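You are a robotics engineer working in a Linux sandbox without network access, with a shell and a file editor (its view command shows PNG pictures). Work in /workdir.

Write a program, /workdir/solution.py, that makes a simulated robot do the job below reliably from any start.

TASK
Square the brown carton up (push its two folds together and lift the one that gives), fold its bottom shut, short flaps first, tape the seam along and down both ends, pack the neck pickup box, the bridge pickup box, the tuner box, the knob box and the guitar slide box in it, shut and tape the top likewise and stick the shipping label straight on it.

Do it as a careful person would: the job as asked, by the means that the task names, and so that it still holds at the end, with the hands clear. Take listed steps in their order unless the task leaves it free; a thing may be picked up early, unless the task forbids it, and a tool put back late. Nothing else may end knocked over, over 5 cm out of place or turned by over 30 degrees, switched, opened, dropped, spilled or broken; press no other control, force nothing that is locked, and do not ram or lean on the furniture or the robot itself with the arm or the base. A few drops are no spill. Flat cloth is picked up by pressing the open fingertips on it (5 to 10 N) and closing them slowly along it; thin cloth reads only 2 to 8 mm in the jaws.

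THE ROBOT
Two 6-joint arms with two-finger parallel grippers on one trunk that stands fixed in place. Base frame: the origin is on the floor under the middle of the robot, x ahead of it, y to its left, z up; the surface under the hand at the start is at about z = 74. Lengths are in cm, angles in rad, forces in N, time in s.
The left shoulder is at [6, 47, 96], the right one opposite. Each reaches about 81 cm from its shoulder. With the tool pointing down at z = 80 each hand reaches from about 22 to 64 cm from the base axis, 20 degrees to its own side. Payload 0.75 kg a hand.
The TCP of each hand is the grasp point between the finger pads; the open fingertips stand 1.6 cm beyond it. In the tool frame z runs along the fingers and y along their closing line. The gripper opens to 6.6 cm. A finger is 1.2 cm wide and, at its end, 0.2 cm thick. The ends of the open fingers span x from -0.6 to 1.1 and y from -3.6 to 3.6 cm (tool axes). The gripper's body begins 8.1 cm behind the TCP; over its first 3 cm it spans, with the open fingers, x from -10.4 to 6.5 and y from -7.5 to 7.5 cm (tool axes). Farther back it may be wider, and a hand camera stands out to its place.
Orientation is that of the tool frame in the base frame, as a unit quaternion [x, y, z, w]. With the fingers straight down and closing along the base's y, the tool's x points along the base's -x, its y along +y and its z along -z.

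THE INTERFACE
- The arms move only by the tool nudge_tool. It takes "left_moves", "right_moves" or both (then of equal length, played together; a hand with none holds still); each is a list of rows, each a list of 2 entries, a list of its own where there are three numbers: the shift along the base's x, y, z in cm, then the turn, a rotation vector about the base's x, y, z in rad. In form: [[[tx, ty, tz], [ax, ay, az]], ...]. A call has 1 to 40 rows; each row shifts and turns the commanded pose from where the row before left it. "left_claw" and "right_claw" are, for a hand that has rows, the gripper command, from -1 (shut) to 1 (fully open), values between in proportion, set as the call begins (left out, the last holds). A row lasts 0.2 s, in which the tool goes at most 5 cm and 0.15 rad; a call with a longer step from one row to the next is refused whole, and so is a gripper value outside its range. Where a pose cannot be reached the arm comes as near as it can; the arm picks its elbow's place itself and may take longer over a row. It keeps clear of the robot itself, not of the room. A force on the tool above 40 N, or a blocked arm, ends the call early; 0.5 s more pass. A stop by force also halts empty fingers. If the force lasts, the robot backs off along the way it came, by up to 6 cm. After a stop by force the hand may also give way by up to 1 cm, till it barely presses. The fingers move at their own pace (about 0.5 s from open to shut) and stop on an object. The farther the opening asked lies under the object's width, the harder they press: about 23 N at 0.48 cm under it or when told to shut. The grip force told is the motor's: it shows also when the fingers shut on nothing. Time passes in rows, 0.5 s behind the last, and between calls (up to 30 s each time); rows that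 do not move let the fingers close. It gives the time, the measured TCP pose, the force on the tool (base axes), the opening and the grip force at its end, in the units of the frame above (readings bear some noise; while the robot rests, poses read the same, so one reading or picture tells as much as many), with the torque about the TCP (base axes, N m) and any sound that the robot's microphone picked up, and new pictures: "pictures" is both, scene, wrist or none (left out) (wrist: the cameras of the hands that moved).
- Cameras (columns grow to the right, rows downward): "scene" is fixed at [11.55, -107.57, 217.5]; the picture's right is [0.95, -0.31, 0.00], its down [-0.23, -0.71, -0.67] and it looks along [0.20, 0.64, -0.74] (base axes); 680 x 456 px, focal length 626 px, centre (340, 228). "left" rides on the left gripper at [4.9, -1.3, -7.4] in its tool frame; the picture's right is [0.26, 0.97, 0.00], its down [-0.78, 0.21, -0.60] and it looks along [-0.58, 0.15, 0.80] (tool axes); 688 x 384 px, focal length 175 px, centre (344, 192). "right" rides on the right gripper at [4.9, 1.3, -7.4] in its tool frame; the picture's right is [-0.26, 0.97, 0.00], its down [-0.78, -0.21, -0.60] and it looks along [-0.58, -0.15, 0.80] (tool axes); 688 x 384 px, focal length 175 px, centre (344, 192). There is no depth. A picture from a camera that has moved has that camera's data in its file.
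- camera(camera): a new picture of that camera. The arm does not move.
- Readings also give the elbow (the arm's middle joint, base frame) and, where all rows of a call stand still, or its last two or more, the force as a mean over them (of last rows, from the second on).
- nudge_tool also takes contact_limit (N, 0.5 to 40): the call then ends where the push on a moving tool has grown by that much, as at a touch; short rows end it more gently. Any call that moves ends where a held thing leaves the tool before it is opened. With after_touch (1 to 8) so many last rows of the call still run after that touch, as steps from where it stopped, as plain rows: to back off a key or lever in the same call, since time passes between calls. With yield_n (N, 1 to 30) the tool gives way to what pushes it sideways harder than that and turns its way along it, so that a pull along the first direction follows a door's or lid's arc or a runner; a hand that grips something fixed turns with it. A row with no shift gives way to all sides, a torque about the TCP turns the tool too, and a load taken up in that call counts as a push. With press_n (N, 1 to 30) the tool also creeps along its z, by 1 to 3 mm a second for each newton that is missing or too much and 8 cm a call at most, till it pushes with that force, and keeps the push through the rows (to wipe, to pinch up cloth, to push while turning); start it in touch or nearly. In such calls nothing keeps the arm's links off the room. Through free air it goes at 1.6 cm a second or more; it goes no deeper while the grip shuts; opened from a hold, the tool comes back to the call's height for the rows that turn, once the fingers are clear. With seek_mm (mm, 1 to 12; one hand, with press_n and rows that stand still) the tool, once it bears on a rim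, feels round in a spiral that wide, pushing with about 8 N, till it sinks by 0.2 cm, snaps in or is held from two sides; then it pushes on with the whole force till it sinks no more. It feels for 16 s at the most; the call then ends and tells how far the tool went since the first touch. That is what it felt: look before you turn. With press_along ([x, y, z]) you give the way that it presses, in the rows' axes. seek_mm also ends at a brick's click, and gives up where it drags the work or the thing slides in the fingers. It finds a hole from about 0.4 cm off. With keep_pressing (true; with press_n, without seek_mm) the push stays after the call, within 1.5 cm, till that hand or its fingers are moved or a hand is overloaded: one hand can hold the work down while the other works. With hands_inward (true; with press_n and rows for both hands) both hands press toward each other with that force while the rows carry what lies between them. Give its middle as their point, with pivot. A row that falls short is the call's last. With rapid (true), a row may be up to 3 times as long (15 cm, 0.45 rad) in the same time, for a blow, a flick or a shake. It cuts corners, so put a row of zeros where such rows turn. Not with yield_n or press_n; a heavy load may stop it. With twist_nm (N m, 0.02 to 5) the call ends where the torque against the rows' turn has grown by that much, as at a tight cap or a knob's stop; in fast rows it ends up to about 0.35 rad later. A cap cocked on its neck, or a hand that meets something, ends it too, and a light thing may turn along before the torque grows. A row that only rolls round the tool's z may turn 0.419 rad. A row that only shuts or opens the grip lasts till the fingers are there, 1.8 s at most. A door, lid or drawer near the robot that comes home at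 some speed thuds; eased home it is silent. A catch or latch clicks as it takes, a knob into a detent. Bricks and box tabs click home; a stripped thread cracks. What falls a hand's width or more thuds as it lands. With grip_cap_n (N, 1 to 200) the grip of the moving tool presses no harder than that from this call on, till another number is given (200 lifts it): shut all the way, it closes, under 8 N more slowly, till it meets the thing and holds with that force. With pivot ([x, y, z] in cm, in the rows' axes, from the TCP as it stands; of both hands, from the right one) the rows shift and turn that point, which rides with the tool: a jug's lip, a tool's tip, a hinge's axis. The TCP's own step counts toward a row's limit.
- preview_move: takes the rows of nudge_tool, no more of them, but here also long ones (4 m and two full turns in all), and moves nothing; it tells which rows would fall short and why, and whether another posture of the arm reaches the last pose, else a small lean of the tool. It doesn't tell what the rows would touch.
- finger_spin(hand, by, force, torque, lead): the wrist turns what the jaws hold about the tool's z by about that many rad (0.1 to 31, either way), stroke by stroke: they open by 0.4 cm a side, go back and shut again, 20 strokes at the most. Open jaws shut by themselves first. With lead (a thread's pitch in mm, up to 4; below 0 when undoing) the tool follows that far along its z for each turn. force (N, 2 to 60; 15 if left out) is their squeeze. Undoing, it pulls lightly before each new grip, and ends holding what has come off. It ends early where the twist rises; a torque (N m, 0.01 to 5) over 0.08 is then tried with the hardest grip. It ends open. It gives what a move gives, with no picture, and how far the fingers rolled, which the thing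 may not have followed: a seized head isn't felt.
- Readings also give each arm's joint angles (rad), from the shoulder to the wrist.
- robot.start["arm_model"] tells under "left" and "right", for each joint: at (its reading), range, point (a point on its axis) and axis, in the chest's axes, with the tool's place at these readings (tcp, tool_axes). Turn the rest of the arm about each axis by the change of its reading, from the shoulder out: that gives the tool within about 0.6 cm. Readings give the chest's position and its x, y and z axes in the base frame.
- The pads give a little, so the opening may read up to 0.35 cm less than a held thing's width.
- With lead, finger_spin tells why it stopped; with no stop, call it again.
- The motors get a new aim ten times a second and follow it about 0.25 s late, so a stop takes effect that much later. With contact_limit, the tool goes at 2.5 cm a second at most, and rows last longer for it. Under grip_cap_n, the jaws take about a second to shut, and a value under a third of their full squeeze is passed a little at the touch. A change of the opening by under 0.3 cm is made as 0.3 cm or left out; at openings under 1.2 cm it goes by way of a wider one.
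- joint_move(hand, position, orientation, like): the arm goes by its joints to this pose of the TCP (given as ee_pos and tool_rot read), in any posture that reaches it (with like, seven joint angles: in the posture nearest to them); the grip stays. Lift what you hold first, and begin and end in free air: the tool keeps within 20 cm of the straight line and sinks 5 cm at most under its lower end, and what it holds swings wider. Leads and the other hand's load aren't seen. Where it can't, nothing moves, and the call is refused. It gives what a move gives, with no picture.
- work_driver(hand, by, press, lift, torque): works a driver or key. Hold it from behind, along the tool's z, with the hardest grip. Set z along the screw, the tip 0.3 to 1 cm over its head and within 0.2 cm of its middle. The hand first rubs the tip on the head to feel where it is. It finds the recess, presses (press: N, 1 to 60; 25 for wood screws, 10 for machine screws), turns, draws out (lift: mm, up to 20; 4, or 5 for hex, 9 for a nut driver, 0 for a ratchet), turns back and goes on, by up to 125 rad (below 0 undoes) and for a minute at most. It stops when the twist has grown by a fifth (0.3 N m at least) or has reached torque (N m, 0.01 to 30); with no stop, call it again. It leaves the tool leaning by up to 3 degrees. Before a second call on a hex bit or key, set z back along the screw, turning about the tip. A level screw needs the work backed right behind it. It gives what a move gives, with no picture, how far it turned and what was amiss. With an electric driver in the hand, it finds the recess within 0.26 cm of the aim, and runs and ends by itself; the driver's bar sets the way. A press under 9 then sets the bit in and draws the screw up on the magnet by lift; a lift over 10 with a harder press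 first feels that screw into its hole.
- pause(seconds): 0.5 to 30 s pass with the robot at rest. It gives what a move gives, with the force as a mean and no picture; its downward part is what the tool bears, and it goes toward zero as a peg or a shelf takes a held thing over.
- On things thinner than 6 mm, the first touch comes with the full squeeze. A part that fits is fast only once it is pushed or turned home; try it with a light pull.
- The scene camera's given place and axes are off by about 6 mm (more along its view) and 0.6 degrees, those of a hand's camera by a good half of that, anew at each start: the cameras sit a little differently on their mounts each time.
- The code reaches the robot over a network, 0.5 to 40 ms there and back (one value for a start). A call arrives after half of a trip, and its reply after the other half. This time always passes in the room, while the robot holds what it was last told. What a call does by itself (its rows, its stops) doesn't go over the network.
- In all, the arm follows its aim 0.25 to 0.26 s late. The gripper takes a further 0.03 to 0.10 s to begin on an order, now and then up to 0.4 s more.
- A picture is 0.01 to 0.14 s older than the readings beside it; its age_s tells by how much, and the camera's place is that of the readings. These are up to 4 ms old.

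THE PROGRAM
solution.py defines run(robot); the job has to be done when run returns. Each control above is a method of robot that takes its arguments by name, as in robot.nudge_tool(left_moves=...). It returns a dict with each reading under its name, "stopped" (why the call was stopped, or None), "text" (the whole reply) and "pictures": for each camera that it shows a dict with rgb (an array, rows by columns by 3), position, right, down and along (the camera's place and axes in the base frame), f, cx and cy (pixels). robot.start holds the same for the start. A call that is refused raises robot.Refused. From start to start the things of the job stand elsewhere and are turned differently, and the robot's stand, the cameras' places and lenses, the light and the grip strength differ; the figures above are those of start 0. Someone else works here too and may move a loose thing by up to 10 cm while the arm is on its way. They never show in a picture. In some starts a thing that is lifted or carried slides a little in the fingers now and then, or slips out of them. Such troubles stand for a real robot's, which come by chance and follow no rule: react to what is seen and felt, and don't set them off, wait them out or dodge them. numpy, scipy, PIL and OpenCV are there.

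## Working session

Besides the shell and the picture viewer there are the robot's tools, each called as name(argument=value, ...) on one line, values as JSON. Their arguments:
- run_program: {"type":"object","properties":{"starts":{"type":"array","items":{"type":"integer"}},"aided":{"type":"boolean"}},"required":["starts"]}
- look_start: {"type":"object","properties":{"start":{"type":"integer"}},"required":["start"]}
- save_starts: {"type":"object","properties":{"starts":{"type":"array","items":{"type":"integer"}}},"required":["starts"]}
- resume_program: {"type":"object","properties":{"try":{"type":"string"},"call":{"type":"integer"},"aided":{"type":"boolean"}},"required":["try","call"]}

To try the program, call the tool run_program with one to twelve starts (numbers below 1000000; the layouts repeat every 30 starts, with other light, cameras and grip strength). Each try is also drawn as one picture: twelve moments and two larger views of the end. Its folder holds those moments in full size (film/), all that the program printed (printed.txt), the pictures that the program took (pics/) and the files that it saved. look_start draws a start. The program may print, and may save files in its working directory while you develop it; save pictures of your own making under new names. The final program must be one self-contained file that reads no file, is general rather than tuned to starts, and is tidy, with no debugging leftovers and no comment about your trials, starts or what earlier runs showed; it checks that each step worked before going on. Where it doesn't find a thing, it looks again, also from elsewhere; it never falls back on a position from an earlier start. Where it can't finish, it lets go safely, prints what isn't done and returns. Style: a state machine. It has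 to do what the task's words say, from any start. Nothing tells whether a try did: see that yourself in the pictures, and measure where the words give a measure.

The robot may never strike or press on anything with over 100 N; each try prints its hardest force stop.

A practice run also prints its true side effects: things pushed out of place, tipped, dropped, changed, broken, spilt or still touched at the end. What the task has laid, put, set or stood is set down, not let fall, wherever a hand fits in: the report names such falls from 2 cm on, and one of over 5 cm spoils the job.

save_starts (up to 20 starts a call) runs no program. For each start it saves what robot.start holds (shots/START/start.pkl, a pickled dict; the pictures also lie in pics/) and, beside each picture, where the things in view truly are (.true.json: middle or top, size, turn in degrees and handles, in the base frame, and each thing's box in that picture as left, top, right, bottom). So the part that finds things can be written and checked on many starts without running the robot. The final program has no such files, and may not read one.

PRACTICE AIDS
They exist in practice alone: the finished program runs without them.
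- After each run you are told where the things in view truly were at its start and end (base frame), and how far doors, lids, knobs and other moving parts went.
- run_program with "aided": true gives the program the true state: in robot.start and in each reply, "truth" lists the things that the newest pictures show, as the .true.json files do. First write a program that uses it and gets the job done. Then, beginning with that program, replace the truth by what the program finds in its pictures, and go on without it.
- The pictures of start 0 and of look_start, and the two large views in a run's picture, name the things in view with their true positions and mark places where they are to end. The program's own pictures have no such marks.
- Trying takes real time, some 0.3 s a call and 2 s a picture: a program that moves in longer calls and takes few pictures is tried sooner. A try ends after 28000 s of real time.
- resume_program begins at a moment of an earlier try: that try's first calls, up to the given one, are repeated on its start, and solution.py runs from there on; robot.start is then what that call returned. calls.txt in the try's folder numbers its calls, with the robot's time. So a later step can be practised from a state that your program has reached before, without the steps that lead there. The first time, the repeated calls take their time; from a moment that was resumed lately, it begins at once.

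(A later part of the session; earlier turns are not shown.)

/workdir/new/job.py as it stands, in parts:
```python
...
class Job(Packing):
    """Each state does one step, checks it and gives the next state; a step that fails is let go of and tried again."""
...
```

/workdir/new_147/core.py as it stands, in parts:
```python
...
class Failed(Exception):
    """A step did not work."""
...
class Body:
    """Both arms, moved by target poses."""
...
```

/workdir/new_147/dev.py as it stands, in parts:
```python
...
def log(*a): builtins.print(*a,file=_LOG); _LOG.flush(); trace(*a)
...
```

```bash
cd /workdir && cat new/job.py && cat new/shut.py
```

```text
# ---------------------------------------------------------------- the state machine

class Job(Packing):
    """Each state does one step, checks it and gives the next state; a step that fails is let go of and tried again."""
    STATES = ('survey', 'park_gun', 'clear_bench', 'bring_to_bench', 'square_up', 'stand_carton', 'fold_bottom', 'tape_bottom',
              'turn_over', 'open_top', 'pack_boxes', 'fold_top', 'tape_top', 'put_label', 'return_gun', 'done')
    TRIES = 6

    def __init__(self, robot):
        super().__init__(robot)
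        self.state, self.failures = self.STATES[0], Counter()

    def work(self):
        while self.state != 'done':
            try:
                self.state = getattr(self, self.state)() or self.STATES[self.STATES.index(self.state) + 1]
            except (Failed, self.robot.Refused, np.linalg.LinAlgError, cv2.error) as why:
                print('%s: %s' % (self.state, why))
                self.failures[self.state] += 1
                self.let_go(why)
                if self.failures[self.state] == self.TRIES:
                    print('Not done:', ', '.join(self.STATES[self.STATES.index(self.state):-1]))
                    return

    def let_go(self, why):
        """Sets down what is held, and takes the hands up and away."""
        for arm in self.arm.values():
            arm.reset()
        if isinstance(why, Slipped):
            self.load = None
        by_hand = [partial(step, h) for step in (self.leave_carton, self.rest) for h in HANDS]
        for step in [self.unload, self.unload, self.lower, self.withdraw] + by_hand:
            with suppress(Failed, self.robot.Refused):
                step()

    def unload(self):
        if self.load:
            self.load[1]()

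    def lower(self):
        """Lets a load that could not be put in its place down on what is under it."""
        (hand, _), self.load, height = self.load or (None, None), None, np.inf
        while hand and self.arm[hand].pose.p[2] < height - 1:
            height = self.arm[hand].pose.p[2]
            self.press(hand, 5, rows=25)

    def withdraw(self):
        self.grip(**{h: min(6.6, arm.width + 1.5) for h, arm in self.arm.items() if not (self.nipped and arm is self.left)})
        self.move(**{h: back_off(arm.goal, 4) if arm.goal.R[2, 2] > -.77 else arm.raised(arm.goal, arm.goal.p[2] + 4)
                     for h, arm in self.arm.items()}, step=1)

    def leave_carton(self, hand):
        """Backs a hand off along its fingers until they are clear of the flaps, however these stand."""
        if self.carton:
            ways = [back_off(self.arm[hand].goal, by) for by in range(16)]
            flaps = [(self.carton.frame, np.add((WIDE, LONG, DEEP), 2 * FLAP))]
            self.move(**{hand: next((pose for pose in ways if clearance([pose(TIP)], flaps) > 2), ways[-1])}, step=1.5)

    def survey(self):
        self.travel(95, **VANTAGES[0], left_claw=1, right_claw=1)
        views = self.look('right')
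        self.rest('right')
        views += self.look('scene', 'left')
        for thing in [self.flat, self.gun, self.label] + self.items:
            if not self.pick_out(thing, views):
                self.find(thing, *HANDS)
        self.see_wall()

    def park_gun(self):
        self.move_gun(PARK)

    def clear_bench(self):
        for item in self.items * 2:
            inner, hands = {'left': 19, 'right': 32}[item.hand], self.fold_points(self.fold_place())
            if (item.corners(item.pose)[:, 1] * SIDE[item.hand]).min() < inner or clearance(hands, item.boxes()) < .6:
                self.move_aside(item, inner + 5, hands)

    def bring_to_bench(self):
        if self.failures['bring_to_bench']:
            for thing in [self.flat] + self.items:
                self.find(thing, *HANDS)
            self.rest()
            self.clear_bench()
        shift, turn = self.find(self.flat, *HANDS).gap(BENCH)
        if shift > 2 or turn > .09:
            if clearance(self.fold_points(self.fold_place()), self.label.boxes()) < .3:
                self.push_flat()
            self.carry_flat()
        shift, turn = self.flat.pose.gap(BENCH)
        if shift > 2.5 or turn > .11:
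            raise Failed('the flat carton did not come to the bench')

    def square_up(self):
        if self.failures['square_up']:
            if self.see_tube(3, 25, 50, 75, 90) > 80:
                return
            if self.flat.angle < 10 and self.flat.pose.gap(BENCH)[0] > 3:
                return 'bring_to_bench'
        self.pin_flat((.56, .66, .46)[self.failures['square_up'] % 3])
        if not self.lift_fold():
            raise Failed('the fold did not give')

    def stand_carton(self):
        if not self.carton:
            self.stand_up()
        self.find_carton()

    def fold_bottom(self):
        self.fold_flaps(107, 3.6)

    def fold_flaps(self, deepest, low):
        again = self.failures[self.state]
        if again:
            self.find_carton(closely=True, survey=True)
            if self.displaced(MIDDLE, 4.5):
                self.shift(MIDDLE)
                self.rest()
                self.find_carton(closely=True, survey=True)
        loose = self.carton.upper[:2].min() < 72
        if again and loose and self.carton.upper[2:].max() > -5:
            self.splay_longs(35)
        if self.carton.upper[2:].min() < -25:
            self.gather()
        if loose:
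            self.fold_shorts(deepest)
            self.pinch_near(low)
        self.fold_far(pinching=loose)
        self.fold_near()
        if self.carton.upper[:2].min() < 72 or self.carton.upper[2:].min() < 30:
            raise Failed('the flaps are not folded in')

    def displaced(self, spot, by):
        """Whether the carton stands more than so many cm, or the like in its turn, off a spot."""
        shift, turn = self.carton.frame.gap(spot + UP * (self.carton.frame.p[2] - TABLE))
        return max(shift, 20 * turn) > by

    def tape_bottom(self):
        self.find_carton(survey=self.failures[self.state] > 0)
        if not self.taped:
            if self.displaced(STATION, 3.5):
                self.shift(STATION)
            self.tape_seam()
        self.taped = False
        if min(self.tape_cover()) < .8:
            raise Failed('the tape does not cover the seam and both ends')

    def turn_over(self):
        if self.failures['turn_over']:
            self.find_carton(self.see_stance, closely=True)
        if self.carton.on_skirt or self.carton.tilt:
            self.flip(MIDDLE + (-1, 0, 0))
        elif self.displaced(MIDDLE, 4):
            self.shift(MIDDLE)

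    def open_top(self):
        self.splay_shorts()
        self.splay_longs(100)
        if self.carton.upper.max() > -15:
            raise Failed('the flaps do not stay open')
        self.rest()

    def pack_boxes(self):
        for item in self.items:
            if item.pose:
                other = HANDS[item.hand == 'left']
                if self.arm[other].goal.gap(REST[other])[0] > 5:
                    self.rest(other)
                self.pack(item)
                self.failures[self.state] = 0
        self.rest('right')

    def fold_top(self):
        if not self.failures['fold_top']:
            self.carton.upper = vec(*SPLAYED)
        self.fold_flaps(103, 3.9)

    def tape_top(self):
        self.tape_bottom()

    def put_label(self):
        if not self.nipped and not (self.failures['put_label'] and self.see_label() is not None):
            clear = level_pose(42, np.clip(self.gun_home.p[1] + 25, -2, 12), 20)
            self.find_carton()
            if self.displaced(clear, 3.5):
                self.shift(clear)
            self.rest('right')
            self.peel_label()
        if self.nipped:
            self.stick_label()
        label = self.see_label()
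        if label is None:
            raise Failed('the label is not on the carton')
        if abs(label[2]) > 8:
            print('Not done well: the label lies %.0f degrees askew' % abs(label[2]))
        self.rest()

    def return_gun(self):
        self.move_gun(self.gun_home)


def run(robot):
    Job(robot).work()


# ---------------------------------------------------------------- folding the flaps

SPLAYED = -35, -35, -45, -45


def on_short(hand, angle, r=6., off=.5):
    """A point just outside the short flap on a hand's side when it is folded by `angle`."""
    s = SIDE[hand]
    return vec(0, s * 11.15, 4.7) + Rx(s * angle) @ vec(0, s * off, r)


def on_long(side, angle, y, r=6., off=.5):
    """A point just outside the near (-1) or far (1) long flap when it is folded by `angle`."""
    return vec(side * 8.15, y, 5.05) + Ry(-side * angle) @ vec(side * off, 0, r)


def from_end(hand, y, z, tilt=42):
    """A hand that points in from its end of the carton, with its fingertips over the seam."""
    return place((0, SIDE[hand] * y, z), tool(-90 * SIDE[hand], tilt))


def prod(hand, angle):
    """A hand on its short flap, which it follows without sliding."""
    point = on_short(hand, angle, np.interp(angle, (60, 110), (5.6, 4.7)), .2)
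    return place(point, tool(-90 * SIDE[hand], np.interp(angle, (0, 70), (60, 42))))


def fork(y, z, lean=0., gap=4., x=-6.1):
    """The left hand astride the near long flap, its inner fingertip at (x, y, z) over the short flap."""
    return place((x, y, z), Ry(lean) @ tool(-90, 42), (.25, gap / 2, 1.6))


class Folding(Squaring):
    def to_ends(self):
        self.rest(at={h: self.carton.frame @ from_end(h, 19, 16) for h in HANDS})

    def find_carton(self, see=None, closely=False, **how):
        """Looks for the carton from where the free hands are, failing that from other places.

        After such a search, or to see it `closely`, it looks again from both ends.
        """
        see = see or self.see_carton
        for vantage in [None] + VANTAGES:
            if vantage:
                self.rest(at=vantage)
            with suppress(Failed):
                box = see(**how)
                if not (vantage or closely):
                    return box
                break
        self.to_ends()
        return see(**how)

    def fold_shorts(self, deepest):
        """Folds both short flaps in, and leaves the right hand holding its flap down."""
        box = self.find_carton()
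        first = min(self.carton.upper[:2]) - 22
        above = {h: box @ (prod(h, first) + (0, SIDE[h] * 2.5, 4)) for h in HANDS}
        self.travel(92, **above, left_claw=claw(4), right_claw=claw(4))
        self.move(**{h: box @ prod(h, first) for h in HANDS})
        box = self.see_carton()
        self.move(**{h: [box @ prod(h, a) for a in np.linspace(first, deepest, 10)] for h in HANDS}, step=.8, free=False)
        self.move(left=[box @ from_end('left', 7.5, 9), box @ from_end('left', 14, 9.5)], step=1.5)
        self.move(left=box @ fork(14, 9, 0, 6.6), right=box @ from_end('right', 7.4, 4.1, 46),
                  left_claw=1, right_claw=-1, free=False)

    def pinch_near(self, low):
        """Folds the left short flap down again and draws the near long flap in, so that it keeps both short ones down."""
        longs = self.carton.upper[2:]
        box = self.see_carton(flaps=(56, 95, *longs), loaded=['right'])
        forks = lambda *steps: [box @ fork(*step) for step in steps]
        self.reach(left=forks((14, 9, 0, 6.6)))
        self.move(left=forks((7.3, 8.5, 0, 6.6), (7.3, low, 0, 6.6)), step=.9, free=False)
        self.move(left=forks((7.3, low)), step=.7, free=False, left_claw=claw(4))
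        self.move(left=forks((7.3, low, 15, 3), (7.3, low, 28, 3)), turn=.06, free=False, left_claw=claw(3))
        self.move(left=forks((7.6, 4.2, 38, 1.4, -6.3), (8.2, 4.9, 50, 1.4, -6.3)),
                  turn=.05, step=.6, free=False, left_claw=claw(1.4))
        self.grip(left=0)
        self.press('left', 12, keep=True, rows=5)
        self.move(right=[box @ from_end('right', 7, 8), box @ from_end('right', 12, 16)], step=1.5)
        self.see_carton('scene', 'right', flaps=(90, 86, 50, longs[1]))

    def on_far(self, angle, off=.5, r=7., out=0):
        """The right hand on the far long flap: at its middle, or with `out` at its end."""
        point = on_long(1, angle, -min(1.5, angle / 20) - 5.8 * out, r, off)
        return self.carton.frame @ place(point, tool(75 + 15 * out, 46 + 3 * out))

    def fold_far(self, pinching):
        """Folds the far long flap and holds it down; the left hand makes room and leaves, if it is `pinching` the near one."""
        self.move(right=[self.on_far(0, 4.5) + shift for shift in ((-3, -9, 5), (0, -5, 3), (0, -2, -1))], right_claw=-1)
        self.move(right=[self.on_far(a) for a in (0, 15, 30, 45, 57)], step=.6, free=False)
        if pinching:
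            leaning, back = self.left.pose, rot(self.carton.frame.R[:, 1] * np.radians(-30))
            self.move(left=place(leaning(TIP) + UP * .5, back @ leaning.R), turn=.06, free=False)
            self.see_carton(flaps=(88, 87, 20, 52), loaded=HANDS)
        self.move(right=[self.on_far(a, r=5.5, out=1) for a in (58, 76, 92)], step=.7, free=False)
        self.press('right', 11, keep=True, rows=6)
        box = self.carton.frame
        if pinching:
            self.grip(left=1.4, wait=5)
            out = self.left.goal + box.R @ vec(.8, 0, 2.2)
            self.move(left=out, step=.8)
            self.move(left=[back_off(out, 2), back_off(out, 2) + box.R[:, 1] * 6], step=.8, left_claw=claw(4))
        if self.see_carton(flaps=(90, 90, self.carton.upper[2], 90), loaded=['right']).gap(box)[0] > 3:
            raise Failed('the carton has slid under the hands')

    def fold_near(self):
        """Folds the near long flap too, and lets both go."""
        near = lambda angle, off=.5, r=6.8: self.carton.frame @ place(on_long(-1, angle, 3, r, off), tool(-90, 44))
        self.move(left=[near(0, 2.5) + self.carton.frame.R[:, 1] * 12, near(0, 2.5)], left_claw=-1)
        self.move(left=[near(a) for a in (10, 25, 45)] + [near(a, r=6.5) for a in (60, 78, 96)], step=.6, free=False)
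        self.press('left', 6, rows=5)
        self.move(left=[near(70), near(40), near(40) + vec(0, 12, 3)],
                  right=[self.on_far(70, out=1), self.on_far(40, out=1), self.on_far(40, out=1) + vec(0, -7, 3)])
        self.see_carton(flaps=(88, 88, 49, 49), survey=True)

    def splay_shorts(self):
        """Bends the upper short flaps outward, so that they stay out of the way."""
        short = lambda h, a, up=0: self.carton.frame @ place(on_short(h, a, 6, -.6) + (-1.5, 0, up), tool(0, 5))
        for h in HANDS:
            self.swing(h, short(h, 0, 6) + self.carton.frame.R[:, 1] * SIDE[h] * 3, 1, **{h + '_claw': -1})
        self.see_carton()
        self.reach(**{h: [short(h, 14, 5), short(h, 14)] for h in HANDS})
        self.move(**{h: [short(h, a) for a in (0, -20, -40, -60, -85)] for h in HANDS}, step=.8, free=False)
        self.move(**{h: [short(h, -50, 1), short(h, -20, 5)] for h in HANDS}, step=1.5)
        self.see_carton(flaps=(-35, -35, *self.carton.upper[2:]))

    def splay_longs(self, by):
        """Bends the upper long flaps outward by so many degrees; they spring about half way back."""
        box, first = self.carton.frame, max(0, *self.carton.upper[2:]) + 12
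        ways = {'left': (-1, tool(-90, 42)), 'right': (1, tool(75, 46))}
        last = {'left': -by, 'right': -by * 1.08}

        def long(hand, angle, up=0):
            (side, fingers), y = ways[hand], -.8 * (hand == 'right') * (angle < -10)
            return box @ place(on_long(side, angle, y, 6.3, -.6) + UP * up, fingers)
        self.reach(**{h: [long(h, first, 6), long(h, first)] for h in HANDS}, left_claw=-1, right_claw=-1)
        self.move(**{h: [long(h, a) for a in np.linspace(first, last[h], 7)] for h in HANDS}, step=.8, free=False)
        self.move(**{h: [long(h, -.6 * by, 1), long(h, -.4 * by, 7)] for h in HANDS}, step=1.5)
        self.see_carton(flaps=(*self.carton.upper[:2], -.45 * by, -.45 * by), survey=True)

    def gather(self):
        """Brings the splayed long flaps back nearly upright."""
        before, box = self.carton.upper[2:], self.find_carton()

        def under(x, y, z):
            far = place((x + np.interp(x, (9, 15), (.8, 0)), y, z), tool(np.interp(x, (9, 15), (78, 66)), 44))
            return {'left': box @ place((-x, max(y, -7), z), tool(-90, 30)), 'right': box @ far}
        both = lambda *steps: {h: [under(*step)[h] for step in steps] for h in HANDS}
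        self.travel(92, **under(17, -12, 12.5), left_claw=-1, right_claw=-1)
        self.move(**both((17, -12, 8.3)))
        self.move(**both((15, -8.5, 8.3), (11.5, -7, 10), (8.2, -6, 11)), step=.8, free=False)
        self.move(**both((13, -6.5, 11), (13, -6.5, 15)), step=1.5)
        self.to_ends()
        self.carton.upper[2:] = np.maximum(before, -15)


# ---------------------------------------------------------------- carrying the carton

def clasp(hand, out, z, lean=16):
    """A hand whose pads' ends bear on an end wall, in the carton's frame."""
    return place((0, SIDE[hand] * (LONG / 2 + out), z), tool(-90 * SIDE[hand], 90 - lean))


class Carrying(Folding):
    def squeeze(self, hand):
        """How far a hand aims into its end wall: less where the carton is stiff, and least for the stretched left arm."""
        return 1.8 if self.carton.on_skirt or self.carton.tilt else 1.05 - .45 * SIDE[hand]

    def close_in(self, hold, left_width):
        """Clasps the carton; `hold(hand, out)` is the pose of a hand that far off its end wall, in the carton's frame."""
        for h in HANDS:
            opening = {h + '_claw': claw(left_width if h == 'left' else 6.6)}
            self.swing(h, self.carton.frame @ hold(h, 2.5) + UP * 7, -SIDE[h], **opening)
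        self.move(**{h: self.carton.frame @ hold(h, 2.5) for h in HANDS})
        box = self.see_carton()
        self.reach(**{h: box @ hold(h, 1.5) for h in HANDS})
        self.move(**{h: box @ hold(h, -self.squeeze(h)) for h in HANDS}, step=.5, free=False)
        return box

    def open_out(self):
        box = self.carton.frame
        self.move(**{h: self.arm[h].goal + box.R[:, 1] * SIDE[h] * 3.8 + UP * .5 for h in HANDS}, step=.6)
        box = self.see_carton()
        self.move(**{h: box @ clasp(h, 4, 15) for h in HANDS})

    def shift(self, to):
        """Carries the carton to another place."""
        lift, rest, z = (2.5, 0, 2) if self.carton.on_skirt else (1.2, .8, 3.3)
        both = lambda *frames: {h: [f @ clasp(h, -self.squeeze(h), z) for f in frames] for h in HANDS}
        start = self.close_in(lambda hand, out: clasp(hand, out, z), 6.6)
        end = to + UP * (start.p[2] - TABLE)
        self.move(**both(start + UP * lift), step=.6, free=False)
        self.move(**both(*[start.toward(end, t) + UP * lift for t in np.linspace(0, 1, 6)]), step=1, turn=.06, free=False)
        self.move(**both(end + UP * rest), step=.5, free=False)
        self.carton.frame = end
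        self.open_out()

    def see_lag(self, frame):
        """By how many degrees the carton lags behind the hands, which would have it stand on its bottom in this frame."""
        guesses = [Carton(frame, (0, 0, 0, 0), (90, 90, 90, 90), lag).figures() for lag in (0, 20, 45, 70)]
        fit = self.best_fit(Carton.shape, guesses, np.r_[1.5, 1, 3, 1, np.zeros(9), 9], self.look(loaded=HANDS), .22)
        return fit.figures[-1] if fit else None

    def flip(self, to):
        """Turns the carton about its length and sets it down on its taped bottom.

        The left fingertips are the pivot. The right hand is set askew against its arm's give, so that both fingers bear.
        """
        def hold(hand, out, angle):
            turn = Ry(180 - angle)
            if hand == 'left':
                return clasp(hand, out, -1, np.interp(angle, (0, 180), (9, 20))) + turn @ vec(0, 0, 2.4)
            square = Pose(R=Ry(192 - angle)) @ clasp(hand, out, 0, np.interp(angle, (0, 95, 180), (-16, -6, 16)))
            return amended(square, np.r_[turn @ vec(0, 0, 1.3), 0, 0, 6.5 * (out < 0)])

        def carry(*steps, **how):
            poses = {h: [f @ hold(h, -self.squeeze(h) - angle / 400, angle) for f, angle in steps] for h in HANDS}
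            self.move(**poses, free=False, **how)
            if np.linalg.norm(self.left.pose(TIP) - self.right.pose(TIP)) < LONG - 1.8:
                raise Failed('the carton has slipped from between the hands')
        first, high = (0, .4) if self.carton.on_skirt else (90, 2)
        start, end = self.close_in(lambda hand, out: hold(hand, out, first) + UP * high, 0), to + UP * (ON_BOTTOM - .6)
        a, b = (frame + UP * (TABLE + 18 - frame.p[2]) for frame in (start, end))
        carry((a, first), step=.8)
        carry(*[(a.toward(b, t), first) for t in np.linspace(0, 1, 6)], step=1.2, turn=.06)
        self.carton.frame = to + UP * (start.p[2] - TABLE)
        carry(*[(b, angle) for angle in range(first, 181, 15)], turn=.07)
        lag = self.see_lag(b)
        turned = 180 + np.clip(lag or 0, 0, 30)
        carry((b, turned), turn=.07)
        carry((end + UP * 2.5, turned), step=1)
        self.carton = Carton(to + UP * ON_BOTTOM, (0, 0, 0, 0), (90, 90, 90, 90))
        carry((end, turned), step=.4)
        if lag is None or lag > 35:
            raise Failed('the carton was not seen to turn with the hands')
        self.open_out()
```

```bash
cd /workdir && cat new/eyes.py && cat new/tape.py && cat new/pack.py && cat new/dev.py
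```

```text
STAND = Pose((0, 0, 41.5)), (32, 130, 83)
SEAM = np.linspace((0, -10.3, 5.3), (0, 10.3, 5.3), 20)
REST = {'left': place((36, 36, 102), tool(-25, 10)), 'right': place((26, -64, 95), tool(-40, 20))}
VANTAGES = [{'left': REST['left'], 'right': place((38, -24, 102), tool(25, 10))},
            {'left': place((42, 32, 100), tool(25, 0)), 'right': place((36, -44, 100), tool(25, 0))},
            {'left': place((48, 32, 100), tool(-45, 20)), 'right': place((48, -38, 100), tool(25, 20))},
            {'left': place((42, 38, 100), tool(-45, 0)), 'right': place((48, -26, 100), tool(45, 0))}]


class Eyes(Body):
    """The robot with its cameras, and what it has seen."""

    def __init__(self, robot):
        super().__init__(robot)
        self.errors, self.tints, self.views = Errors(self.arm), {}, []
        self.flat, self.gun, self.label, self.items, self.carton = Tube(), Gun(), the_label(), the_items(), None

    def look(self, *cameras, loaded=()):
        """New views, with the arms left out of them. A `loaded` hand bears on something, which bends its arm."""
        views = []
        for camera in cameras or CAMERAS:
            view = View(self.robot.camera(camera=camera)['pictures'][camera], camera, self.arm)
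            view.site, view.unrest = self.errors.site(view), 3.5 if camera in loaded else 1
            view.error = self.errors.predict([view])[0]
            for arm in self.arm.values():
                for piece in arm.pieces() if arm is not view.arm else ():
                    view.hide(piece)
            if camera not in self.tints:
                self.tints[camera] = view.table_tint()
            view.balance(self.tints[camera])
            views.append(view)
        return views

    def best_fit(self, shape, guesses, spread, views, bar=.3):
        """The best of the fits from several guesses, or None where none of them is borne out."""
        fits = [Fit(shape, guess, spread, views, self.errors, bar) for guess in guesses]
        return max((fit for fit in fits if fit.merit > 3 and fit.quality > bar + .06), key=lambda fit: fit.merit, default=None)

    def learn(self, fit):
        """Corrects the arms and cameras by a clear sighting."""
        if fit.quality > .48:
            self.errors.learn(fit.views, *fit.lesson())
        for view in fit.views:
            view.error = self.errors.predict([view])[0]

    def pick_out(self, thing, views):
        """Finds a thing anywhere in the views, or more faintly where it was last; gives its pose, or None."""
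        for view in views if self.carton else ():
            view.hide(self.carton.corners())
        last = [figures_of(thing.pose)] if thing.pose else []
        fit = self.best_fit(thing.shape, thing.guesses(likely_places(views, *thing.search) + last), thing.leeway(), views)
        fit = fit or self.best_fit(thing.shape, thing.guesses(last), thing.leeway(), views, bar=.22)
        if fit:
            self.learn(fit)
            thing.adopt(fit.figures)
            return thing.pose

    def spot(self, thing, *cameras):
        """Where a thing is now, seen from where the hands are."""
        if not self.pick_out(thing, self.look(*cameras)):
            raise Failed('the %s is not to be seen' % thing.name)
        return thing.pose

    def rest(self, *hands, at=REST):
        """Takes hands up and out of the way."""
        hands = hands or HANDS
        for h in hands:
            if self.arm[h].aim[4] < 0:
                self.swing(h, REST[h], 1)
        self.travel(95, **{h: at[h] for h in hands})

    def find(self, thing, *hands):
        """Looks for a thing from where the hands are, then from other places with the free `hands`."""
        for vantage in [None] + VANTAGES:
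            if vantage:
                self.rest(*hands, at=vantage)
            if self.pick_out(thing, self.look('scene', *hands)):
                return thing.pose
        raise Failed('the %s is not to be found' % thing.name)

    def close_on(self, thing, hover, *hands):
        """Has the hands `hover` at a thing, and again if it turns out to have moved; gives its pose."""
        for _ in range(4):
            expected = thing.pose
            hover(expected)
            if not self.pick_out(thing, self.look('scene', *hands)):
                self.find(thing, *hands)
            elif np.linalg.norm(thing.pose.p - expected.p) < 1.5 and abs(wrap(thing.pose.yaw - expected.yaw, 180)) < 10:
                return thing.pose
        raise Failed('the %s keeps moving' % thing.name)

    def see_tube(self, *angles, loaded=()):
        """The angle of the lying carton's walls, looked for near the given ones."""
        guesses, views = [np.r_[figures_of(self.flat.pose), a] for a in angles], self.look(loaded=loaded)
        fit = self.best_fit(tube_faces, guesses, (1, 1, 3, 9), views) or self.best_fit(tube_faces, guesses, (4, 4, 12, 12), views)
        if not fit:
            raise Failed('the carton is not lying as it should')
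        self.learn(fit)
        self.flat.adopt(fit.figures)
        self.flat.angle = max(2., fit.figures[3])
        return self.flat.angle

    def see_wall(self):
        """Finds the wall on the left, where the table's white ends."""
        ys, score = np.arange(52, 90, .25), 0
        for view in self.look('scene', 'left'):
            shade = view.shades(np.stack(np.broadcast_arrays(np.arange(30., 76), ys[:, None], TABLE), -1))
            drop = shade[:-6] - shade[6:]
            score += np.nan_to_num(np.clip(3 * drop[..., 1] - 2 * drop[..., 2], -.1, .15) * (shade[:-6].mean(-1) > -.6)).mean(1)
        self.left.wall = ys[score.argmax() + 3] + 1

    def see_carton(self, *cameras, flaps=None, loaded=(), survey=False):
        """The frame of the upright carton, whose upper `flaps` are about as given. A `survey` tries all their angles."""
        carton, views = self.carton, self.look(*cameras, loaded=loaded)
        if flaps is not None:
            carton.upper = vec(*flaps)
        guess, spread = carton.figures(), carton.spread(1.3, 9)
        fit = self.best_fit(carton.shape, [guess], spread, views)
        if not fit or fit.quality < .5:
            places = self.carton_places(views, carton.frame.p[2] + 3) + [guess[:3] + (0, 0, a) for a in (-20, -10, 0, 10, 20)]
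            guesses = [np.r_[p, guess[3:]] for p in places] + [np.r_[guess[:7], a, a, guess[9:]] for a in (-45, 0, 50) if survey]
            fit = self.best_fit(carton.shape, guesses, carton.spread(2, 14), views)
            fit = fit or Fit(carton.shape, guess, carton.spread(.5, 5), views, self.errors, .3)
        if survey or fit.quality < .5:
            fit = self.best_fit(carton.shape, [self.scan_flaps(fit)], carton.spread(.5, 5), views)
        if not fit:
            raise Failed('the carton is not to be seen')
        self.learn(fit)
        carton.adopt(fit.figures)
        self.views = views
        return carton.frame

    def see_stance(self):
        """Finds the carton with one end taped, and whether that end is up, down or towards the robot."""
        self.views = self.look()
        stances = lambda at: [Carton(level_pose(*at, height), [upper] * 4, [90 - upper] * 4, tilt)
                              for height, upper, tilt in ((ON_SKIRT, 90, 0), (ON_BOTTOM, 0, 0), (WIDE / 2, 0, 90))]
        guesses = sum(map(stances, self.carton_places(self.views, TABLE + 16) + [figures_of(self.carton.frame)]), [])
        fit = self.best_fit(Carton.shape, [guess.figures() for guess in guesses], guesses[0].spread(2.5, 3), self.views)
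        if not fit:
            raise Failed('the carton is not to be seen')
        up, down, lying = stances(fit.figures[:3])
        self.carton = lying if fit.figures[-1] else up if self.tape_share(up.frame, SEAM, UP) > .5 else down

    def tape_share(self, box, line, normal):
        """The share of a line on the carton, as far as the last views show it, that is warmer in colour than the card beside."""
        seen, taped = np.zeros((2, len(line)), bool)
        for view in self.views:
            if unit(box.local(view.frame().p) - line.mean(0)) @ normal > .25:
                warmth = view.shades(box(line + np.outer((-.6, .6, -5.5, 5.5), (1, 0, 0))[:, None])) @ (1, 0, -1)
                card = warmth[2:][np.isfinite(warmth[2:])]
                lead = warmth[:2].min(0) - (np.median(card) if len(card) else np.nan)
                seen, taped = seen | np.isfinite(lead), taped | (lead > .12)
        return taped.sum() / max(seen.sum(), 1)

    @staticmethod
    def carton_places(views, height):
        """Where the upright carton's top may be, by all the views and by the scene camera alone."""
        pattern = CARD, ringed(WIDE, LONG), height, BOTH_HALVES, np.arange(-60, 61, 15), 2
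        return likely_places(views, *pattern) + likely_places([view for view in views if not view.arm], *pattern)

    def scan_flaps(self, fit):
        """The figures of a fit, with each upper flap at the angle that the views bear out best."""
        fit.apply()
        figures = fit.figures.copy()
        for k in (7, 8, 5, 6):
            def merit(angle):
                evidence, count = support(Carton.shape(np.r_[figures[:k], angle, figures[k + 1:]]), fit.views, 3)
                return evidence - .32 * count - 7 * (angle != figures[k])
            figures[k] = max([figures[k], *range(-60, 96, 7)], key=merit)
        return figures

    def obstacles(self, *others):
        """The boxes that hold the robot's stand, the wall and everything on the table but the `others`."""
        boxes = [box for thing in [self.flat, self.gun, self.label] + self.items if thing not in others for box in thing.boxes()]
        boxes += [STAND, (Pose((50, self.left.wall + 10, TABLE)), (200, 20, 200))]
        return boxes + ([(self.carton.frame, (29, 33, 22))] if self.carton else [])


# ---------------------------------------------------------------- taping

STATION = level_pose(40.5, -17.5, 38)
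ROLLER = vec(14, -5, 0)


def upright_gun(y, z, lean):
    """The gun with its roller over the seam, its handle leaning `lean` degrees towards +y."""
    return place((0, y, z), Rx(-lean) @ np.array([[0, 0, -1], [0, -1, 0], [-1, 0, 0.]]), ROLLER)


class Taping(Carrying):
    taped = False

    def hold_shut(self):
        """Holds both long flaps down with the open left hand."""
        span = lambda z: self.carton.frame @ place((0, 5, z), tool(-90, 38))
        self.swing('left', span(14) + self.carton.frame.R[:, 1] * 10, 1, left_claw=1)
        self.move(left=span(12))
        self.see_carton('scene', 'left')
        self.reach(left=span(11))
        self.move(left=span(5.3), step=.7, free=False)
        self.press('left', 14, keep=True, rows=6)
        self.see_carton('scene', 'left', flaps=(90, 90, 90, 90), loaded=['left'])

    def sight_roller(self):
        """Finds how the gun lies in the hand and the carton under it."""
        carton, held, pivot = self.carton, self.right.pose @ self.grasp.inv(), self.grasp.p
        gun = lambda f: held @ amended(Pose(), f[:6], pivot)
        shape = lambda f: np.vstack([posed(self.gun.faces, gun(f)), carton.shape(f[6:])])
        spread = np.r_[.5, .3, .4, 2, 4, 2, carton.spread(.6, (0, 0, 2, 2))]
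        fit = self.best_fit(shape, [np.r_[np.zeros(6), carton.figures()]], spread, self.look(loaded=HANDS))
        if not fit:
            raise Failed('the tape gun is not to be seen in the hand')
        self.learn(fit)
        carton.adopt(fit.figures[6:])
        self.grasp = gun(fit.figures).inv() @ self.right.pose

    def run_tape(self):
        """Rolls the tape up one end, along the seam and down the other end."""
        at = lambda *where: self.carton.frame @ upright_gun(*where) @ self.grasp
        height = lambda: self.carton.frame.local((self.right.pose @ self.grasp.inv())(ROLLER))[2]
        go = lambda *steps, **how: self.move(right=[at(*step) for step in steps], holding=True, **how)

        def roll(where, force=5, along=-UP, step=.3, wait=0):
            self.rub('right', at(*where), force, along, holding=True, step=step, wait=wait)

        def on_wall(side, start, end, lean):
            """Rolls along an end wall, and again harder while no tape is heard to come off the roll."""
            along = -side * self.carton.frame.R[:, 1]
            for force in 6, 8, 10:
                if force > 6:
                    go((side * 14.3, end, lean), (side * 14.3, start, lean), step=.7)
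                self.reach(right=at(side * 13.5, start, lean), step=.6, tries=3 * (side < 0), holding=True)
                self.press('right', force, along, rows=16)
                roll((side * 12.6, end, lean), force - .5, along)
                if re.search(r'heard:.*\brip', self.reply['text']):
                    break
        self.move(right=self.right.goal + UP * 15, holding=True)
        self.swing('right', at(-18, 9, -45), 1, holding=True)
        self.load = 'right', self.stow_gun
        self.sight_roller()
        self.reach(right=at(-15.5, .3, -52), holding=True)
        self.sight_roller()
        on_wall(-1, .3, 4, -52)
        go((-13, 6.8, -48), (-11.8, 7.6, -35), (-9.5, 7.4, -12), step=.5, turn=.05)
        self.sight_roller()
        go((-9.3, 7, -10), step=.5)
        self.press('right', 5, rows=8)
        roll((-2.5, 6.4, -2))
        self.make_way()
        roll((8.5, 6.4, 13))
        top = height()
        for y in np.arange(10, 14.1, .6):
            roll((y, height(), 15), step=.2, wait=2)
            if height() < top - .4:
                break
        go((13.2, 6.6, 24), (13.9, 6.2, 42), (14, 5.4, 67), step=.5, turn=.05)
        on_wall(1, 5, .7, 67)
        self.taped = True
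        go((14.8, 1.2, 56), step=.6)

    def make_way(self):
        """Moves the left hand off the seam, to hold the carton by the far flap."""
        box, span = self.carton.frame, self.left.goal
        hold = lambda: self.carton.frame @ place((4.9, 7.5, 5.3), tool(-140, 54))
        self.move(left=[span + UP * 2, span + box.R @ vec(3, 4, 3), hold() + box.R @ vec(1, 1, 2.5)], left_claw=-1)
        self.sight_roller()
        self.reach(left=hold() + UP * 1.2)
        self.press('left', 14, keep=True)

    def stow_gun(self):
        """Lifts the gun, which cuts the tape, takes it back over the carton and lays it down."""
        aloft = lambda y: self.carton.frame @ upright_gun(y, 10.6, np.interp(y, (-18, 5, 16), (-45, 0, 34))) @ self.grasp
        y = np.clip(1.2 * self.carton.frame.local((self.right.pose @ self.grasp.inv())(ROLLER))[1], -18, 16)
        self.move(right=aloft(y), step=1, holding=True)
        self.move(right=[aloft(min(y, 5)), aloft(-18)], holding=True)
        self.move(left=[self.left.goal + UP * 4, self.left.goal + vec(-4, 14, 6)])
        self.swing('right', PARK @ self.grasp + UP * 22, 1, holding=True)
        self.load = 'right', lambda: self.lay_gun(PARK)
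        self.lay_gun(PARK)

    def tape_seam(self):
        self.hold_shut()
        self.rest('right')
        self.take_gun([Pose((-4.7, -1.78, -.5), tool(0, 38, 180))], PARK)
< truncated lines 288-297 >
...ne, normal in [(SEAM, UP)] + ends]


# ---------------------------------------------------------------- packing and labelling

FLOOR = -4.5
LABEL_X = -3.6


def nip(y, z, lean, twist):
    """The left hand with its fingers closing upright, pointing along +y, `lean` degrees down and `twist` degrees aside."""
    return place((0, y, z), tool(90, 90 - lean, 90) @ Ry(twist))


class Packing(Taping):
    """`nipped` tells, while the left hand holds the label, its twist on it and the length that stands out of its fingers."""
    nipped = None

    def pack(self, item):
        self.pick(item)
        if self.grasp.R[2, 2] > -np.cos(np.radians(28)):
            self.set_down(item, self.free_spot(item, 22))
            self.pick(item)
        hand, (under, down, end), width, height = item.hand, item.berth, self.span(item), item.size[2]

        def at(y, lean, up):
            return self.carton.frame @ Pose((1, y, FLOOR + under + height - .1 + up), Rx(-SIDE[hand] * lean) @ tool(0, PITCH))
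        above = at(SIDE[hand] * 3.5, 4, 15.5 - under)
        self.travel(93.5, **{hand: above}, holding=True)
        self.see_carton('scene', hand, flaps=SPLAYED)
        for down, end in (down, end), np.negative((down, end)):
            self.reach(**{hand: [at(*down, 8 - under), at(*down, 4.5 - under / 2)]}, holding=True)
            self.move(**{hand: [at(*down, 1), at(*end, 1)]}, step=.6, free=False, holding=True)
            self.press(hand, 5, rows=6)
            if self.arm[hand].width < width - 1.5:
                raise Slipped('the %s has left the fingers' % item.name)
            if self.carton.frame.local(self.arm[hand].pose.p)[2] < DEEP / 2 - .8:
                break
            self.move(**{hand: at(*end, 8 - under)}, holding=True)
        else:
            raise Failed('the %s does not go down into the carton' % item.name)
        self.grip(**{hand: width + .8})
        self.load = item.pose = None
        self.move(**{hand: [at(*end, 2.5), at(end[0] * .6, end[1], 8 - under), above]}, step=1.5)

    def plan_nip(self):
        """The least twist of the hand at the label that keeps the arm clear of the carton, the robot's stand and the wall."""
        def cost(twist):
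            poses = [self.label.pose @ nip(*step, twist) for step in ((-4.1, 0, 12), (-9, .5, 12), (-13, 7, 12))]
            swept = np.vstack([pose(HAND_POINTS) for pose in poses])
            room = clearance(swept, [(self.carton.frame, (WIDE, LONG, DEEP + .5)), STAND])
            return abs(twist) / 10 + 3 * max(0, 2.5 - room) + 30 * max(0, .15 - min(map(self.left.margin, poses)))
        return min(range(-35, 36, 5), key=cost)

    def peel_label(self):
        """Draws the label off its feeder."""
        def hover(pose):
            self.swing('left', pose @ nip(-9, 6, 25, self.plan_nip()), -1, left_claw=claw(3))
            self.reach(left=pose @ nip(-8, .5, 12, self.plan_nip()))
        self.find(self.label, 'right')
        label, twist = self.close_on(self.label, hover, 'left'), self.plan_nip()
        self.move(left=label @ nip(-7, 0, 12, twist), step=.8)
        for edge in vec(4.15, 4.7, 5.1) + abs(twist) / 120:
            self.reach(left=label @ nip(-edge, 0, 12, twist), step=.8)
            self.grip(left=0, wait=6)
            if self.left.width < .25:
                break
            self.grip(left=3, wait=6)
        else:
            raise Failed('the fingers catch the feeder along with the label')
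        for y, z, step in (1.4, .5, .4), (4.9, 2, .6), (8.9, 7, 1):
            self.move(left=label @ nip(-edge - y, z, 12, twist), step=step, free=False)
        self.nipped = twist, 5.7 + edge

    def stick_label(self):
        """Lays the label on the near long flap, free end first, and rubs it down."""
        self.rest('right', at={'right': self.carton.frame @ from_end('right', 19, 14)})
        box, (twist, length) = self.see_carton('scene', 'right'), self.nipped
        hold = lambda y, z, turn=0: box @ Pose((LABEL_X, 0, 0), Rz(180)) @ nip(-y, z, 22, turn)
        arc = lambda angle: hold(length * np.cos(np.radians(angle)) - 5.7, 5.2 + length * np.sin(np.radians(angle)), twist)
        dab = lambda x, y, z=5.4: box @ place((LABEL_X + x, y, z), tool(75, 40))
        self.move(left=self.left.goal + UP * 4)
        self.swing('left', arc(38) + UP * 3, -1)
        self.reach(left=arc(38) + UP)
        box = self.see_carton()
        self.reach(left=arc(38) + UP)
        self.move(left=[arc(a) for a in (30, 18, 10, 4)], step=.6)
        self.travel(92, right=dab(0, -3, 7), right_claw=-1)
        self.press('right', 8, keep=True)
        self.nipped = None
        self.move(left=arc(4) + UP * .5, left_claw=claw(1.2), wait=5)
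        self.move(left=arc(4) + UP * .6 + box.R[:, 1] * 4, step=.6)
        self.move(left=[hold(13.5, 7), hold(13.5, 3.3), hold(11.1, 3.3)], step=1, free=False)
        self.rub('right', dab(0, 5), 6, step=.5)
        for x in (-2.4, 2.4):
            self.move(right=[self.right.goal + UP * 1.2, dab(x, -4.8, 6.4)])
            self.press('right', 6, rows=6)
            self.rub('right', dab(x, 5), 6, step=.7)
        self.move(right=[dab(0, 4, 8), dab(0, -10, 14)], left=[hold(14, 4), hold(15, 16)])

    def see_label(self):
        """The label's (x, y, yaw) on the carton, or None where it does not show there."""
        box = self.find_carton()
        body = self.carton.shape(self.carton.figures())
        shape = lambda f: np.vstack([body, posed(STICKER, box @ Pose((f[0], f[1], 5.5), Rz(f[2])))])
        fit = self.best_fit(shape, [vec(LABEL_X, 0, 0)], (1.5, 1.5, 8), self.views)
        if fit:
            spots = box(grid((-3, -5, 5.4), (3, 5, 5.4), (7, 11, 1)) @ Rz(fit.figures[2]).T + (*fit.figures[:2], 0))
            white = np.concatenate([likeness(view.at(spots), WHITE) > 0 for view in self.views])
            return fit.figures if white.sum() > .4 * len(white) else None

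# ======== dev harness: logs only
import builtins,pickle,traceback,time,base64,zlib,sys
DEVLINE=sys._getframe().f_lineno
MOCK=globals().get('MOCK',False); STOP=globals().get('STOP','done'); RESUME=globals().get('RESUME')
np.set_printoptions(precision=1,suppress=True,linewidth=200,legacy='1.25')
_LOG=open('log.txt','w'); _TR=open('trace.txt','w'); REC=[]; LESSONS=[]; STATES={}; TRUTH={}; FRESH={}
def log(*a): builtins.print(*a,file=_LOG); _LOG.flush(); trace(*a)
def trace(*a): builtins.print(*a,file=_TR); _TR.flush()
def print(*a): builtins.print(*a); log('!!!',*a)
def caller(n=2):
    fs=[f for f in traceback.extract_stack() if 'solution' in f.filename and f.lineno<DEVLINE and f.name not in SKIP]
    return '>'.join(f'{f.name}:{f.lineno}' for f in fs[-n:])
SKIP={'work','run','nudge','move','reach','travel','swing','sweep','grip','press','rub','feel','clamp','look','<lambda>','best_fit','learn','pick_out','spot','see_carton','see_tube','<listcomp>'}
PARTS={'front bottom flap':((0,-5.05,-8.15),(-1,0,0)),'front top flap':((0,5.05,-8.15),(1,0,0)),'back bottom flap':((0,-5.05,8.15),(1,0,0)),'back top flap':((0,5.05,8.15),(-1,0,0)),
 'right bottom flap':((11.15,-4.7,0),(0,0,-1)),'right top flap':((11.15,4.7,0),(0,0,1)),'left bottom flap':((-11.15,-4.7,0),(0,0,1)),'left top flap':((-11.15,4.7,0),(0,0,-1)),
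 'right wall':((11.15,0,0),(0,-1,0)),'left wall':((-11.15,0,0),(0,-1,0)),'back wall':((0,0,8.15),(0,-1,0))}
def true_box(T):
    wl=[T['brown carton '+n]['now'] if n!='back wall' else 180-T['brown carton '+n]['now'] for n in ('right wall','left wall','back wall') if 'brown carton '+n in T]
    if not wl: return None
    th=wl[0]; s,c=np.sin(np.radians(th)),np.cos(np.radians(th)); M=np.array([[1,0,c],[0,1,0],[0,0,s]]); A=[];B=[];a=[];bb=[]
    for n,(p,ax) in PARTS.items():
        t=T.get('brown carton '+n)
        if t: A.append(M@p+(0,0,.15*c*(1 if n.split()[0] in('left','back') else -1)));B.append(t['centre' if 'wall' in n else 'pivot']);a.append(M@ax);bb.append(t['axis'])
    if len(A)<3: return None
    A,B,a,bb=(np.array(x,float) for x in (A,B,a,bb))
    R=Rotation.align_vectors(np.vstack([B-B.mean(0),bb*8]),np.vstack([A-A.mean(0),a*8]))[0].as_matrix(); K=Pose(B.mean(0)-R@A.mean(0),R)
    v=R[:,1]; end='top' if v[2]>0 else 'bottom'; names=('left','right','back','front') if end=='top' else ('left','right','front','back')
    fl=' '.join('%.0f'%T[k]['now'] if (k:='brown carton %s %s flap'%(n,end)) in T else '?' for n in names)
    tilt=np.degrees(np.arccos(min(1,np.abs(R[2]).max())))
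    return K,th,'%s y%.1f t%.0f w%.0f [%s]'%(K.p,wrap(heading(R[:,0])+90,180),tilt,th,fl)
class Spy:
    def __init__(s,robot): s.r=robot; s.start=robot.start; s.Refused=robot.Refused; s.n=0; s.pic=2; s.job=None; s.note(robot.start)
    def note(s,o):
        for t in o.get('truth') or []: TRUTH[t['name']]=FRESH[t['name']]=t
    def __getattr__(s,name):
        def call(**k):
            s.n+=1
            if name!='camera': FRESH.clear()
            o=getattr(s.r,name)(**k); s.note(o)
            if not MOCK: REC.append((name,{a:b for a,b in o.items() if a not in('pictures','arm_model')},{c:{a:b for a,b in p.items() if a!='rgb'} for c,p in (o.get('pictures') or {}).items()} if name=='camera' else None,caller()))
            if name=='camera': s.pic+=1; return o
            extra=[l for l in o.get('text','').split('\n') if l and not l.startswith(('left_','right_','time_s','chest','left joints','right joints','truth','stopped','picture','stops so'))]
            if o.get('stopped'): log('STOP',s.n,caller(),o['stopped'][:110])
            if extra: log('  TXT',s.n,caller(1),str(extra)[:200])
            b=s.job
            if b:
                b.take(o); F=b.carton.frame if b.carton else Pose(); hs=[h for h in HANDS if h+'_moves' in k or k.get('hand')==h]; tb=true_box(FRESH)
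                trace(s.n,'%.0f'%o['time_s'],caller(),'P%d'%k['press_n'] if 'press_n' in k else '',*['%s%s>%s F%s w%.1f'%(h[0],F.local(b.arm[h].pose(TIP)),b.arm[h].goal(TIP)-b.arm[h].pose(TIP),np.round(o[h+'_wrist_force']).astype(int),b.arm[h].width) for h in hs],tb[2] if tb else '')
            return o
        return call
_bf=Eyes.best_fit
def best_fit(b,shape,guesses,spread,views,bar=.3):
    t0=time.process_time(); fits=[Fit(shape,g,spread,views,b.errors,bar) for g in guesses]; own=getattr(shape,'__self__',None)
    _F=globals()['Fit']; it=iter(fits); globals()['Fit']=lambda *a,**k:next(it)
    try: fit=_bf(b,shape,guesses,spread,views,bar)
    finally: globals()['Fit']=_F
    f=fit or max(fits,key=lambda f:f.merit,default=None); head='%s #%d p%d %s'%(caller(1),b.robot.n,b.robot.pic,''.join(v.camera[0] for v in views))
    if not f: log('see',head,'no guess'); return fit
    x=f.figures; tb=true_box(FRESH); head+=' %sq%.2f/%d m%.0f z%.0f'%('' if fit else 'REJECT ',f.quality,f.count,f.merit,f.z@f.z)
    if isinstance(own,Thing) and own is not b.flat:
        t=FRESH.get('red tape gun' if own is b.gun else own.name)
        log('see',head,own.name[:6],x[:3],*([x[3:]] if own.tumbled else []),'d%s %.0f t%.0f z%.1f'%(x[:2]-t['centre'][:2],wrap(x[2]-t['yaw'],180),t['tilt'],t['centre'][2]-TABLE-own.height) if t else '')
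    elif len(x)==3:
        t=FRESH.get('shipping label'); F=b.carton.frame; log('see',head,'label',x,*([F.local(t['centre']),wrap(t['yaw']-F.yaw,180)] if t else []))
    elif len(x)==5: log('see',head,'lag',x,tb and tb[2])
    elif len(x)<5:
        P=tb and tb[0](-8.15*np.cos(np.radians(tb[1])),0,-8.15*np.sin(np.radians(tb[1])))
        log('see',head,'tube',x,'d%s %.1f true w%.0f z%.1f'%(x[:2]-P[:2],wrap(x[2]-heading(tb[0].R[:,0])),tb[1],P[2]-TABLE) if tb else '')
    else:
        c=x[-14:]; log('see',head,*(['gun',x[:6]] if len(x)>14 else []),'box',c[:3],'w%.0f'%c[4]+(' TILT %.0f'%c[13] if c[13] else ''),c[5:9].round().astype(int),*(['d%s %.1f'%(c[:2]-tb[0].p[:2],wrap(c[2]-heading(tb[0].R[:,0])-90,180)),'| true',tb[2][tb[2].index(' t')+1:],'z%.1f'%(tb[0].p[2]-c[3])] if tb else []))
    if globals().get('ONFIT'): ONFIT(b,f,head)
    return fit
Eyes.best_fit=best_fit
_learn=Errors.learn
class Site:
    def __init__(s,site,unrest): s.site,s.unrest=site,unrest
def learn(e,views,H,g): LESSONS.append(([(v.site,v.unrest) for v in views],H,g)); _learn(e,views,H,g)
Errors.learn=learn
def plain(x): return {k:((v.p,v.R) if isinstance(v,Pose) else v) for k,v in x.items()}
def snapshot(b):
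    P=lambda p:p and (p.p,p.R)
    return dict(state=b.state,lessons=len(LESSONS),tints=dict(b.tints),poses=[P(t.pose) for t in [b.flat,b.gun,b.label]+b.items],home=P(b.gun_home),wall=b.left.wall,
      carton=b.carton and (P(b.carton.frame),b.carton.upper.copy(),b.carton.lower.copy()),arms={h:(a.aim,a.sent,a.side) for h,a in b.arm.items()},call=b.robot.n)
def restore(b,S,L):
    P=lambda p:p and Pose(*p)
    for sites,H,g in L: b.errors.learn([Site(*x) for x in sites],H,g)
    b.state,b.tints,b.gun_home=S['state'],S['tints'],P(S['home']); b.robot.n=S['call']; b.left.wall=S.get('wall',62); b.flat.angle=90. if S['state']=='stand_carton' else 2.
    for t,p in zip([b.flat,b.gun,b.label]+b.items,S['poses']): t.pose=P(p)
    if S['carton']: b.carton=Carton(P(S['carton'][0]),*S['carton'][1:])
    for h,x in S['arms'].items(): b.arm[h].aim,b.arm[h].sent,b.arm[h].side=x
_tc=Job.tape_cover
def tape_cover(b):
    r=[1] if MOCK else _tc(b); log('tape cover',b.robot.n,np.array(r)*100); return r
Job.tape_cover=tape_cover
_sw=Job.see_wall
def see_wall(b): _sw(b); log('wall',b.left.wall)
Job.see_wall=see_wall
class Halt(BaseException): pass
def staged(name):
    inner=getattr(Job,name)
    def state(b):
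        if b.state!=name: return inner(b)
        STATES[b.robot.n]=snapshot(b); log('=====',name,'call',b.robot.n,'t',b.reply['time_s'],'cpu %.0f'%time.process_time())
        if name==STOP: raise Halt
        try: return inner(b)
        except Failed as e:
            if not MOCK and not globals().get('REPLAY'):
                for c in CAMERAS: b.robot.camera(camera=c)
                tb=true_box(FRESH); log('   at failure p%d'%b.robot.pic,tb and tb[2],[f'{f.name}:{f.lineno}' for f in traceback.extract_tb(e.__traceback__)][1:])
            elif globals().get('REPLAY'):
                for c in CAMERAS: b.robot.camera(camera=c)
            if sum(b.failures.values())>=globals().get('GIVEUP',4): log('!!! giving up:',e); raise Halt
            raise
    setattr(Job,name,state)
for _n in Job.STATES[:-1]: staged(_n)
def run(robot):
    spy=Spy(robot); b=Job(spy); spy.job=b
    if RESUME: restore(b,*pickle.loads(zlib.decompress(base64.b64decode(RESUME))))
    if globals().get('SETUP'): SETUP(b)
    try: b.work()
    except Halt: pass
    except Exception: log('CRASH',traceback.format_exc()); builtins.print('CRASH',traceback.format_exc()[-400:])
    finally:
        log('END',b.state,b.reply['time_s'],'cpu %.0f'%time.process_time(),dict(b.failures)); builtins.print('END',b.state,dict(b.failures))
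        if not MOCK and not globals().get('REPLAY'): pickle.dump(dict(rec=REC,lessons=LESSONS,states=STATES,start={k:v for k,v in robot.start.items()},resume=RESUME),open('data.pkl','wb'))
```

```bash
cd /workdir && sed -n 100,120p new/tape.py && cat > hook_f.py <<'E'

# injected faults
_mv=Body.move
_done=set()
def move(b,*a,**k):
    names=[f.name for f in traceback.extract_stack()]
    r=_mv(b,*a,**k)
    if 'flip' in names and k.get('step')==1 and 'carry' in names and 'low' not in _done:
        _done.add('low'); raise Failed('injected: stop while lowering')
    return r
Body.move=move
_g=Job.gather
def gather(b):
    if 'gather' not in _done and int(abs(b.robot.start['left_ee_pos'][0])*100)%2==0:
        _done.add('gather'); b.carton.upper[2:]=0; log('injected: no gather'); return
    return _g(b)
Job.gather=gather
E
grep -n "def move" new/core.py; X=hook_f.py ./b.sh tape_top 6
```

```text
        self.move(left=[self.left.goal + UP * 4, self.left.goal + vec(-4, 14, 6)])
        self.swing('right', PARK @ self.grasp + UP * 22, 1, holding=True)
        self.load = 'right', lambda: self.lay_gun(PARK)
        self.lay_gun(PARK)

    def tape_seam(self):
        self.hold_shut()
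        self.rest('right')
        self.take_gun([Pose((-4.7, -1.78, -.5), tool(0, 38, 180))], PARK)
        self.run_tape()
        self.stow_gun()

    def tape_cover(self):
        """The shares of the seam and of the upper part of either end wall on which tape shows."""
        self.travel(100, **{h: self.carton.frame @ from_end(h, 20, 6, 15) for h in HANDS}, left_claw=1, right_claw=1)
        box = self.see_carton(flaps=(90, 90, 90, 90))
        self.move(**{h: box @ from_end(h, 20, 16, 15) for h in HANDS})
        ends = [(np.linspace((0, s * 11.3, 4.4), (0, s * 11.3, 2.2), 6), vec(0, s, 0)) for s in (1, -1)]
        return [self.tape_share(box, line, normal) for line, normal in [(SEAM, UP)] + ends]
335:    def move(self, left=None, right=None, step=2.5, turn=0.11, free=True, wait=0, holding=False, **args):
```

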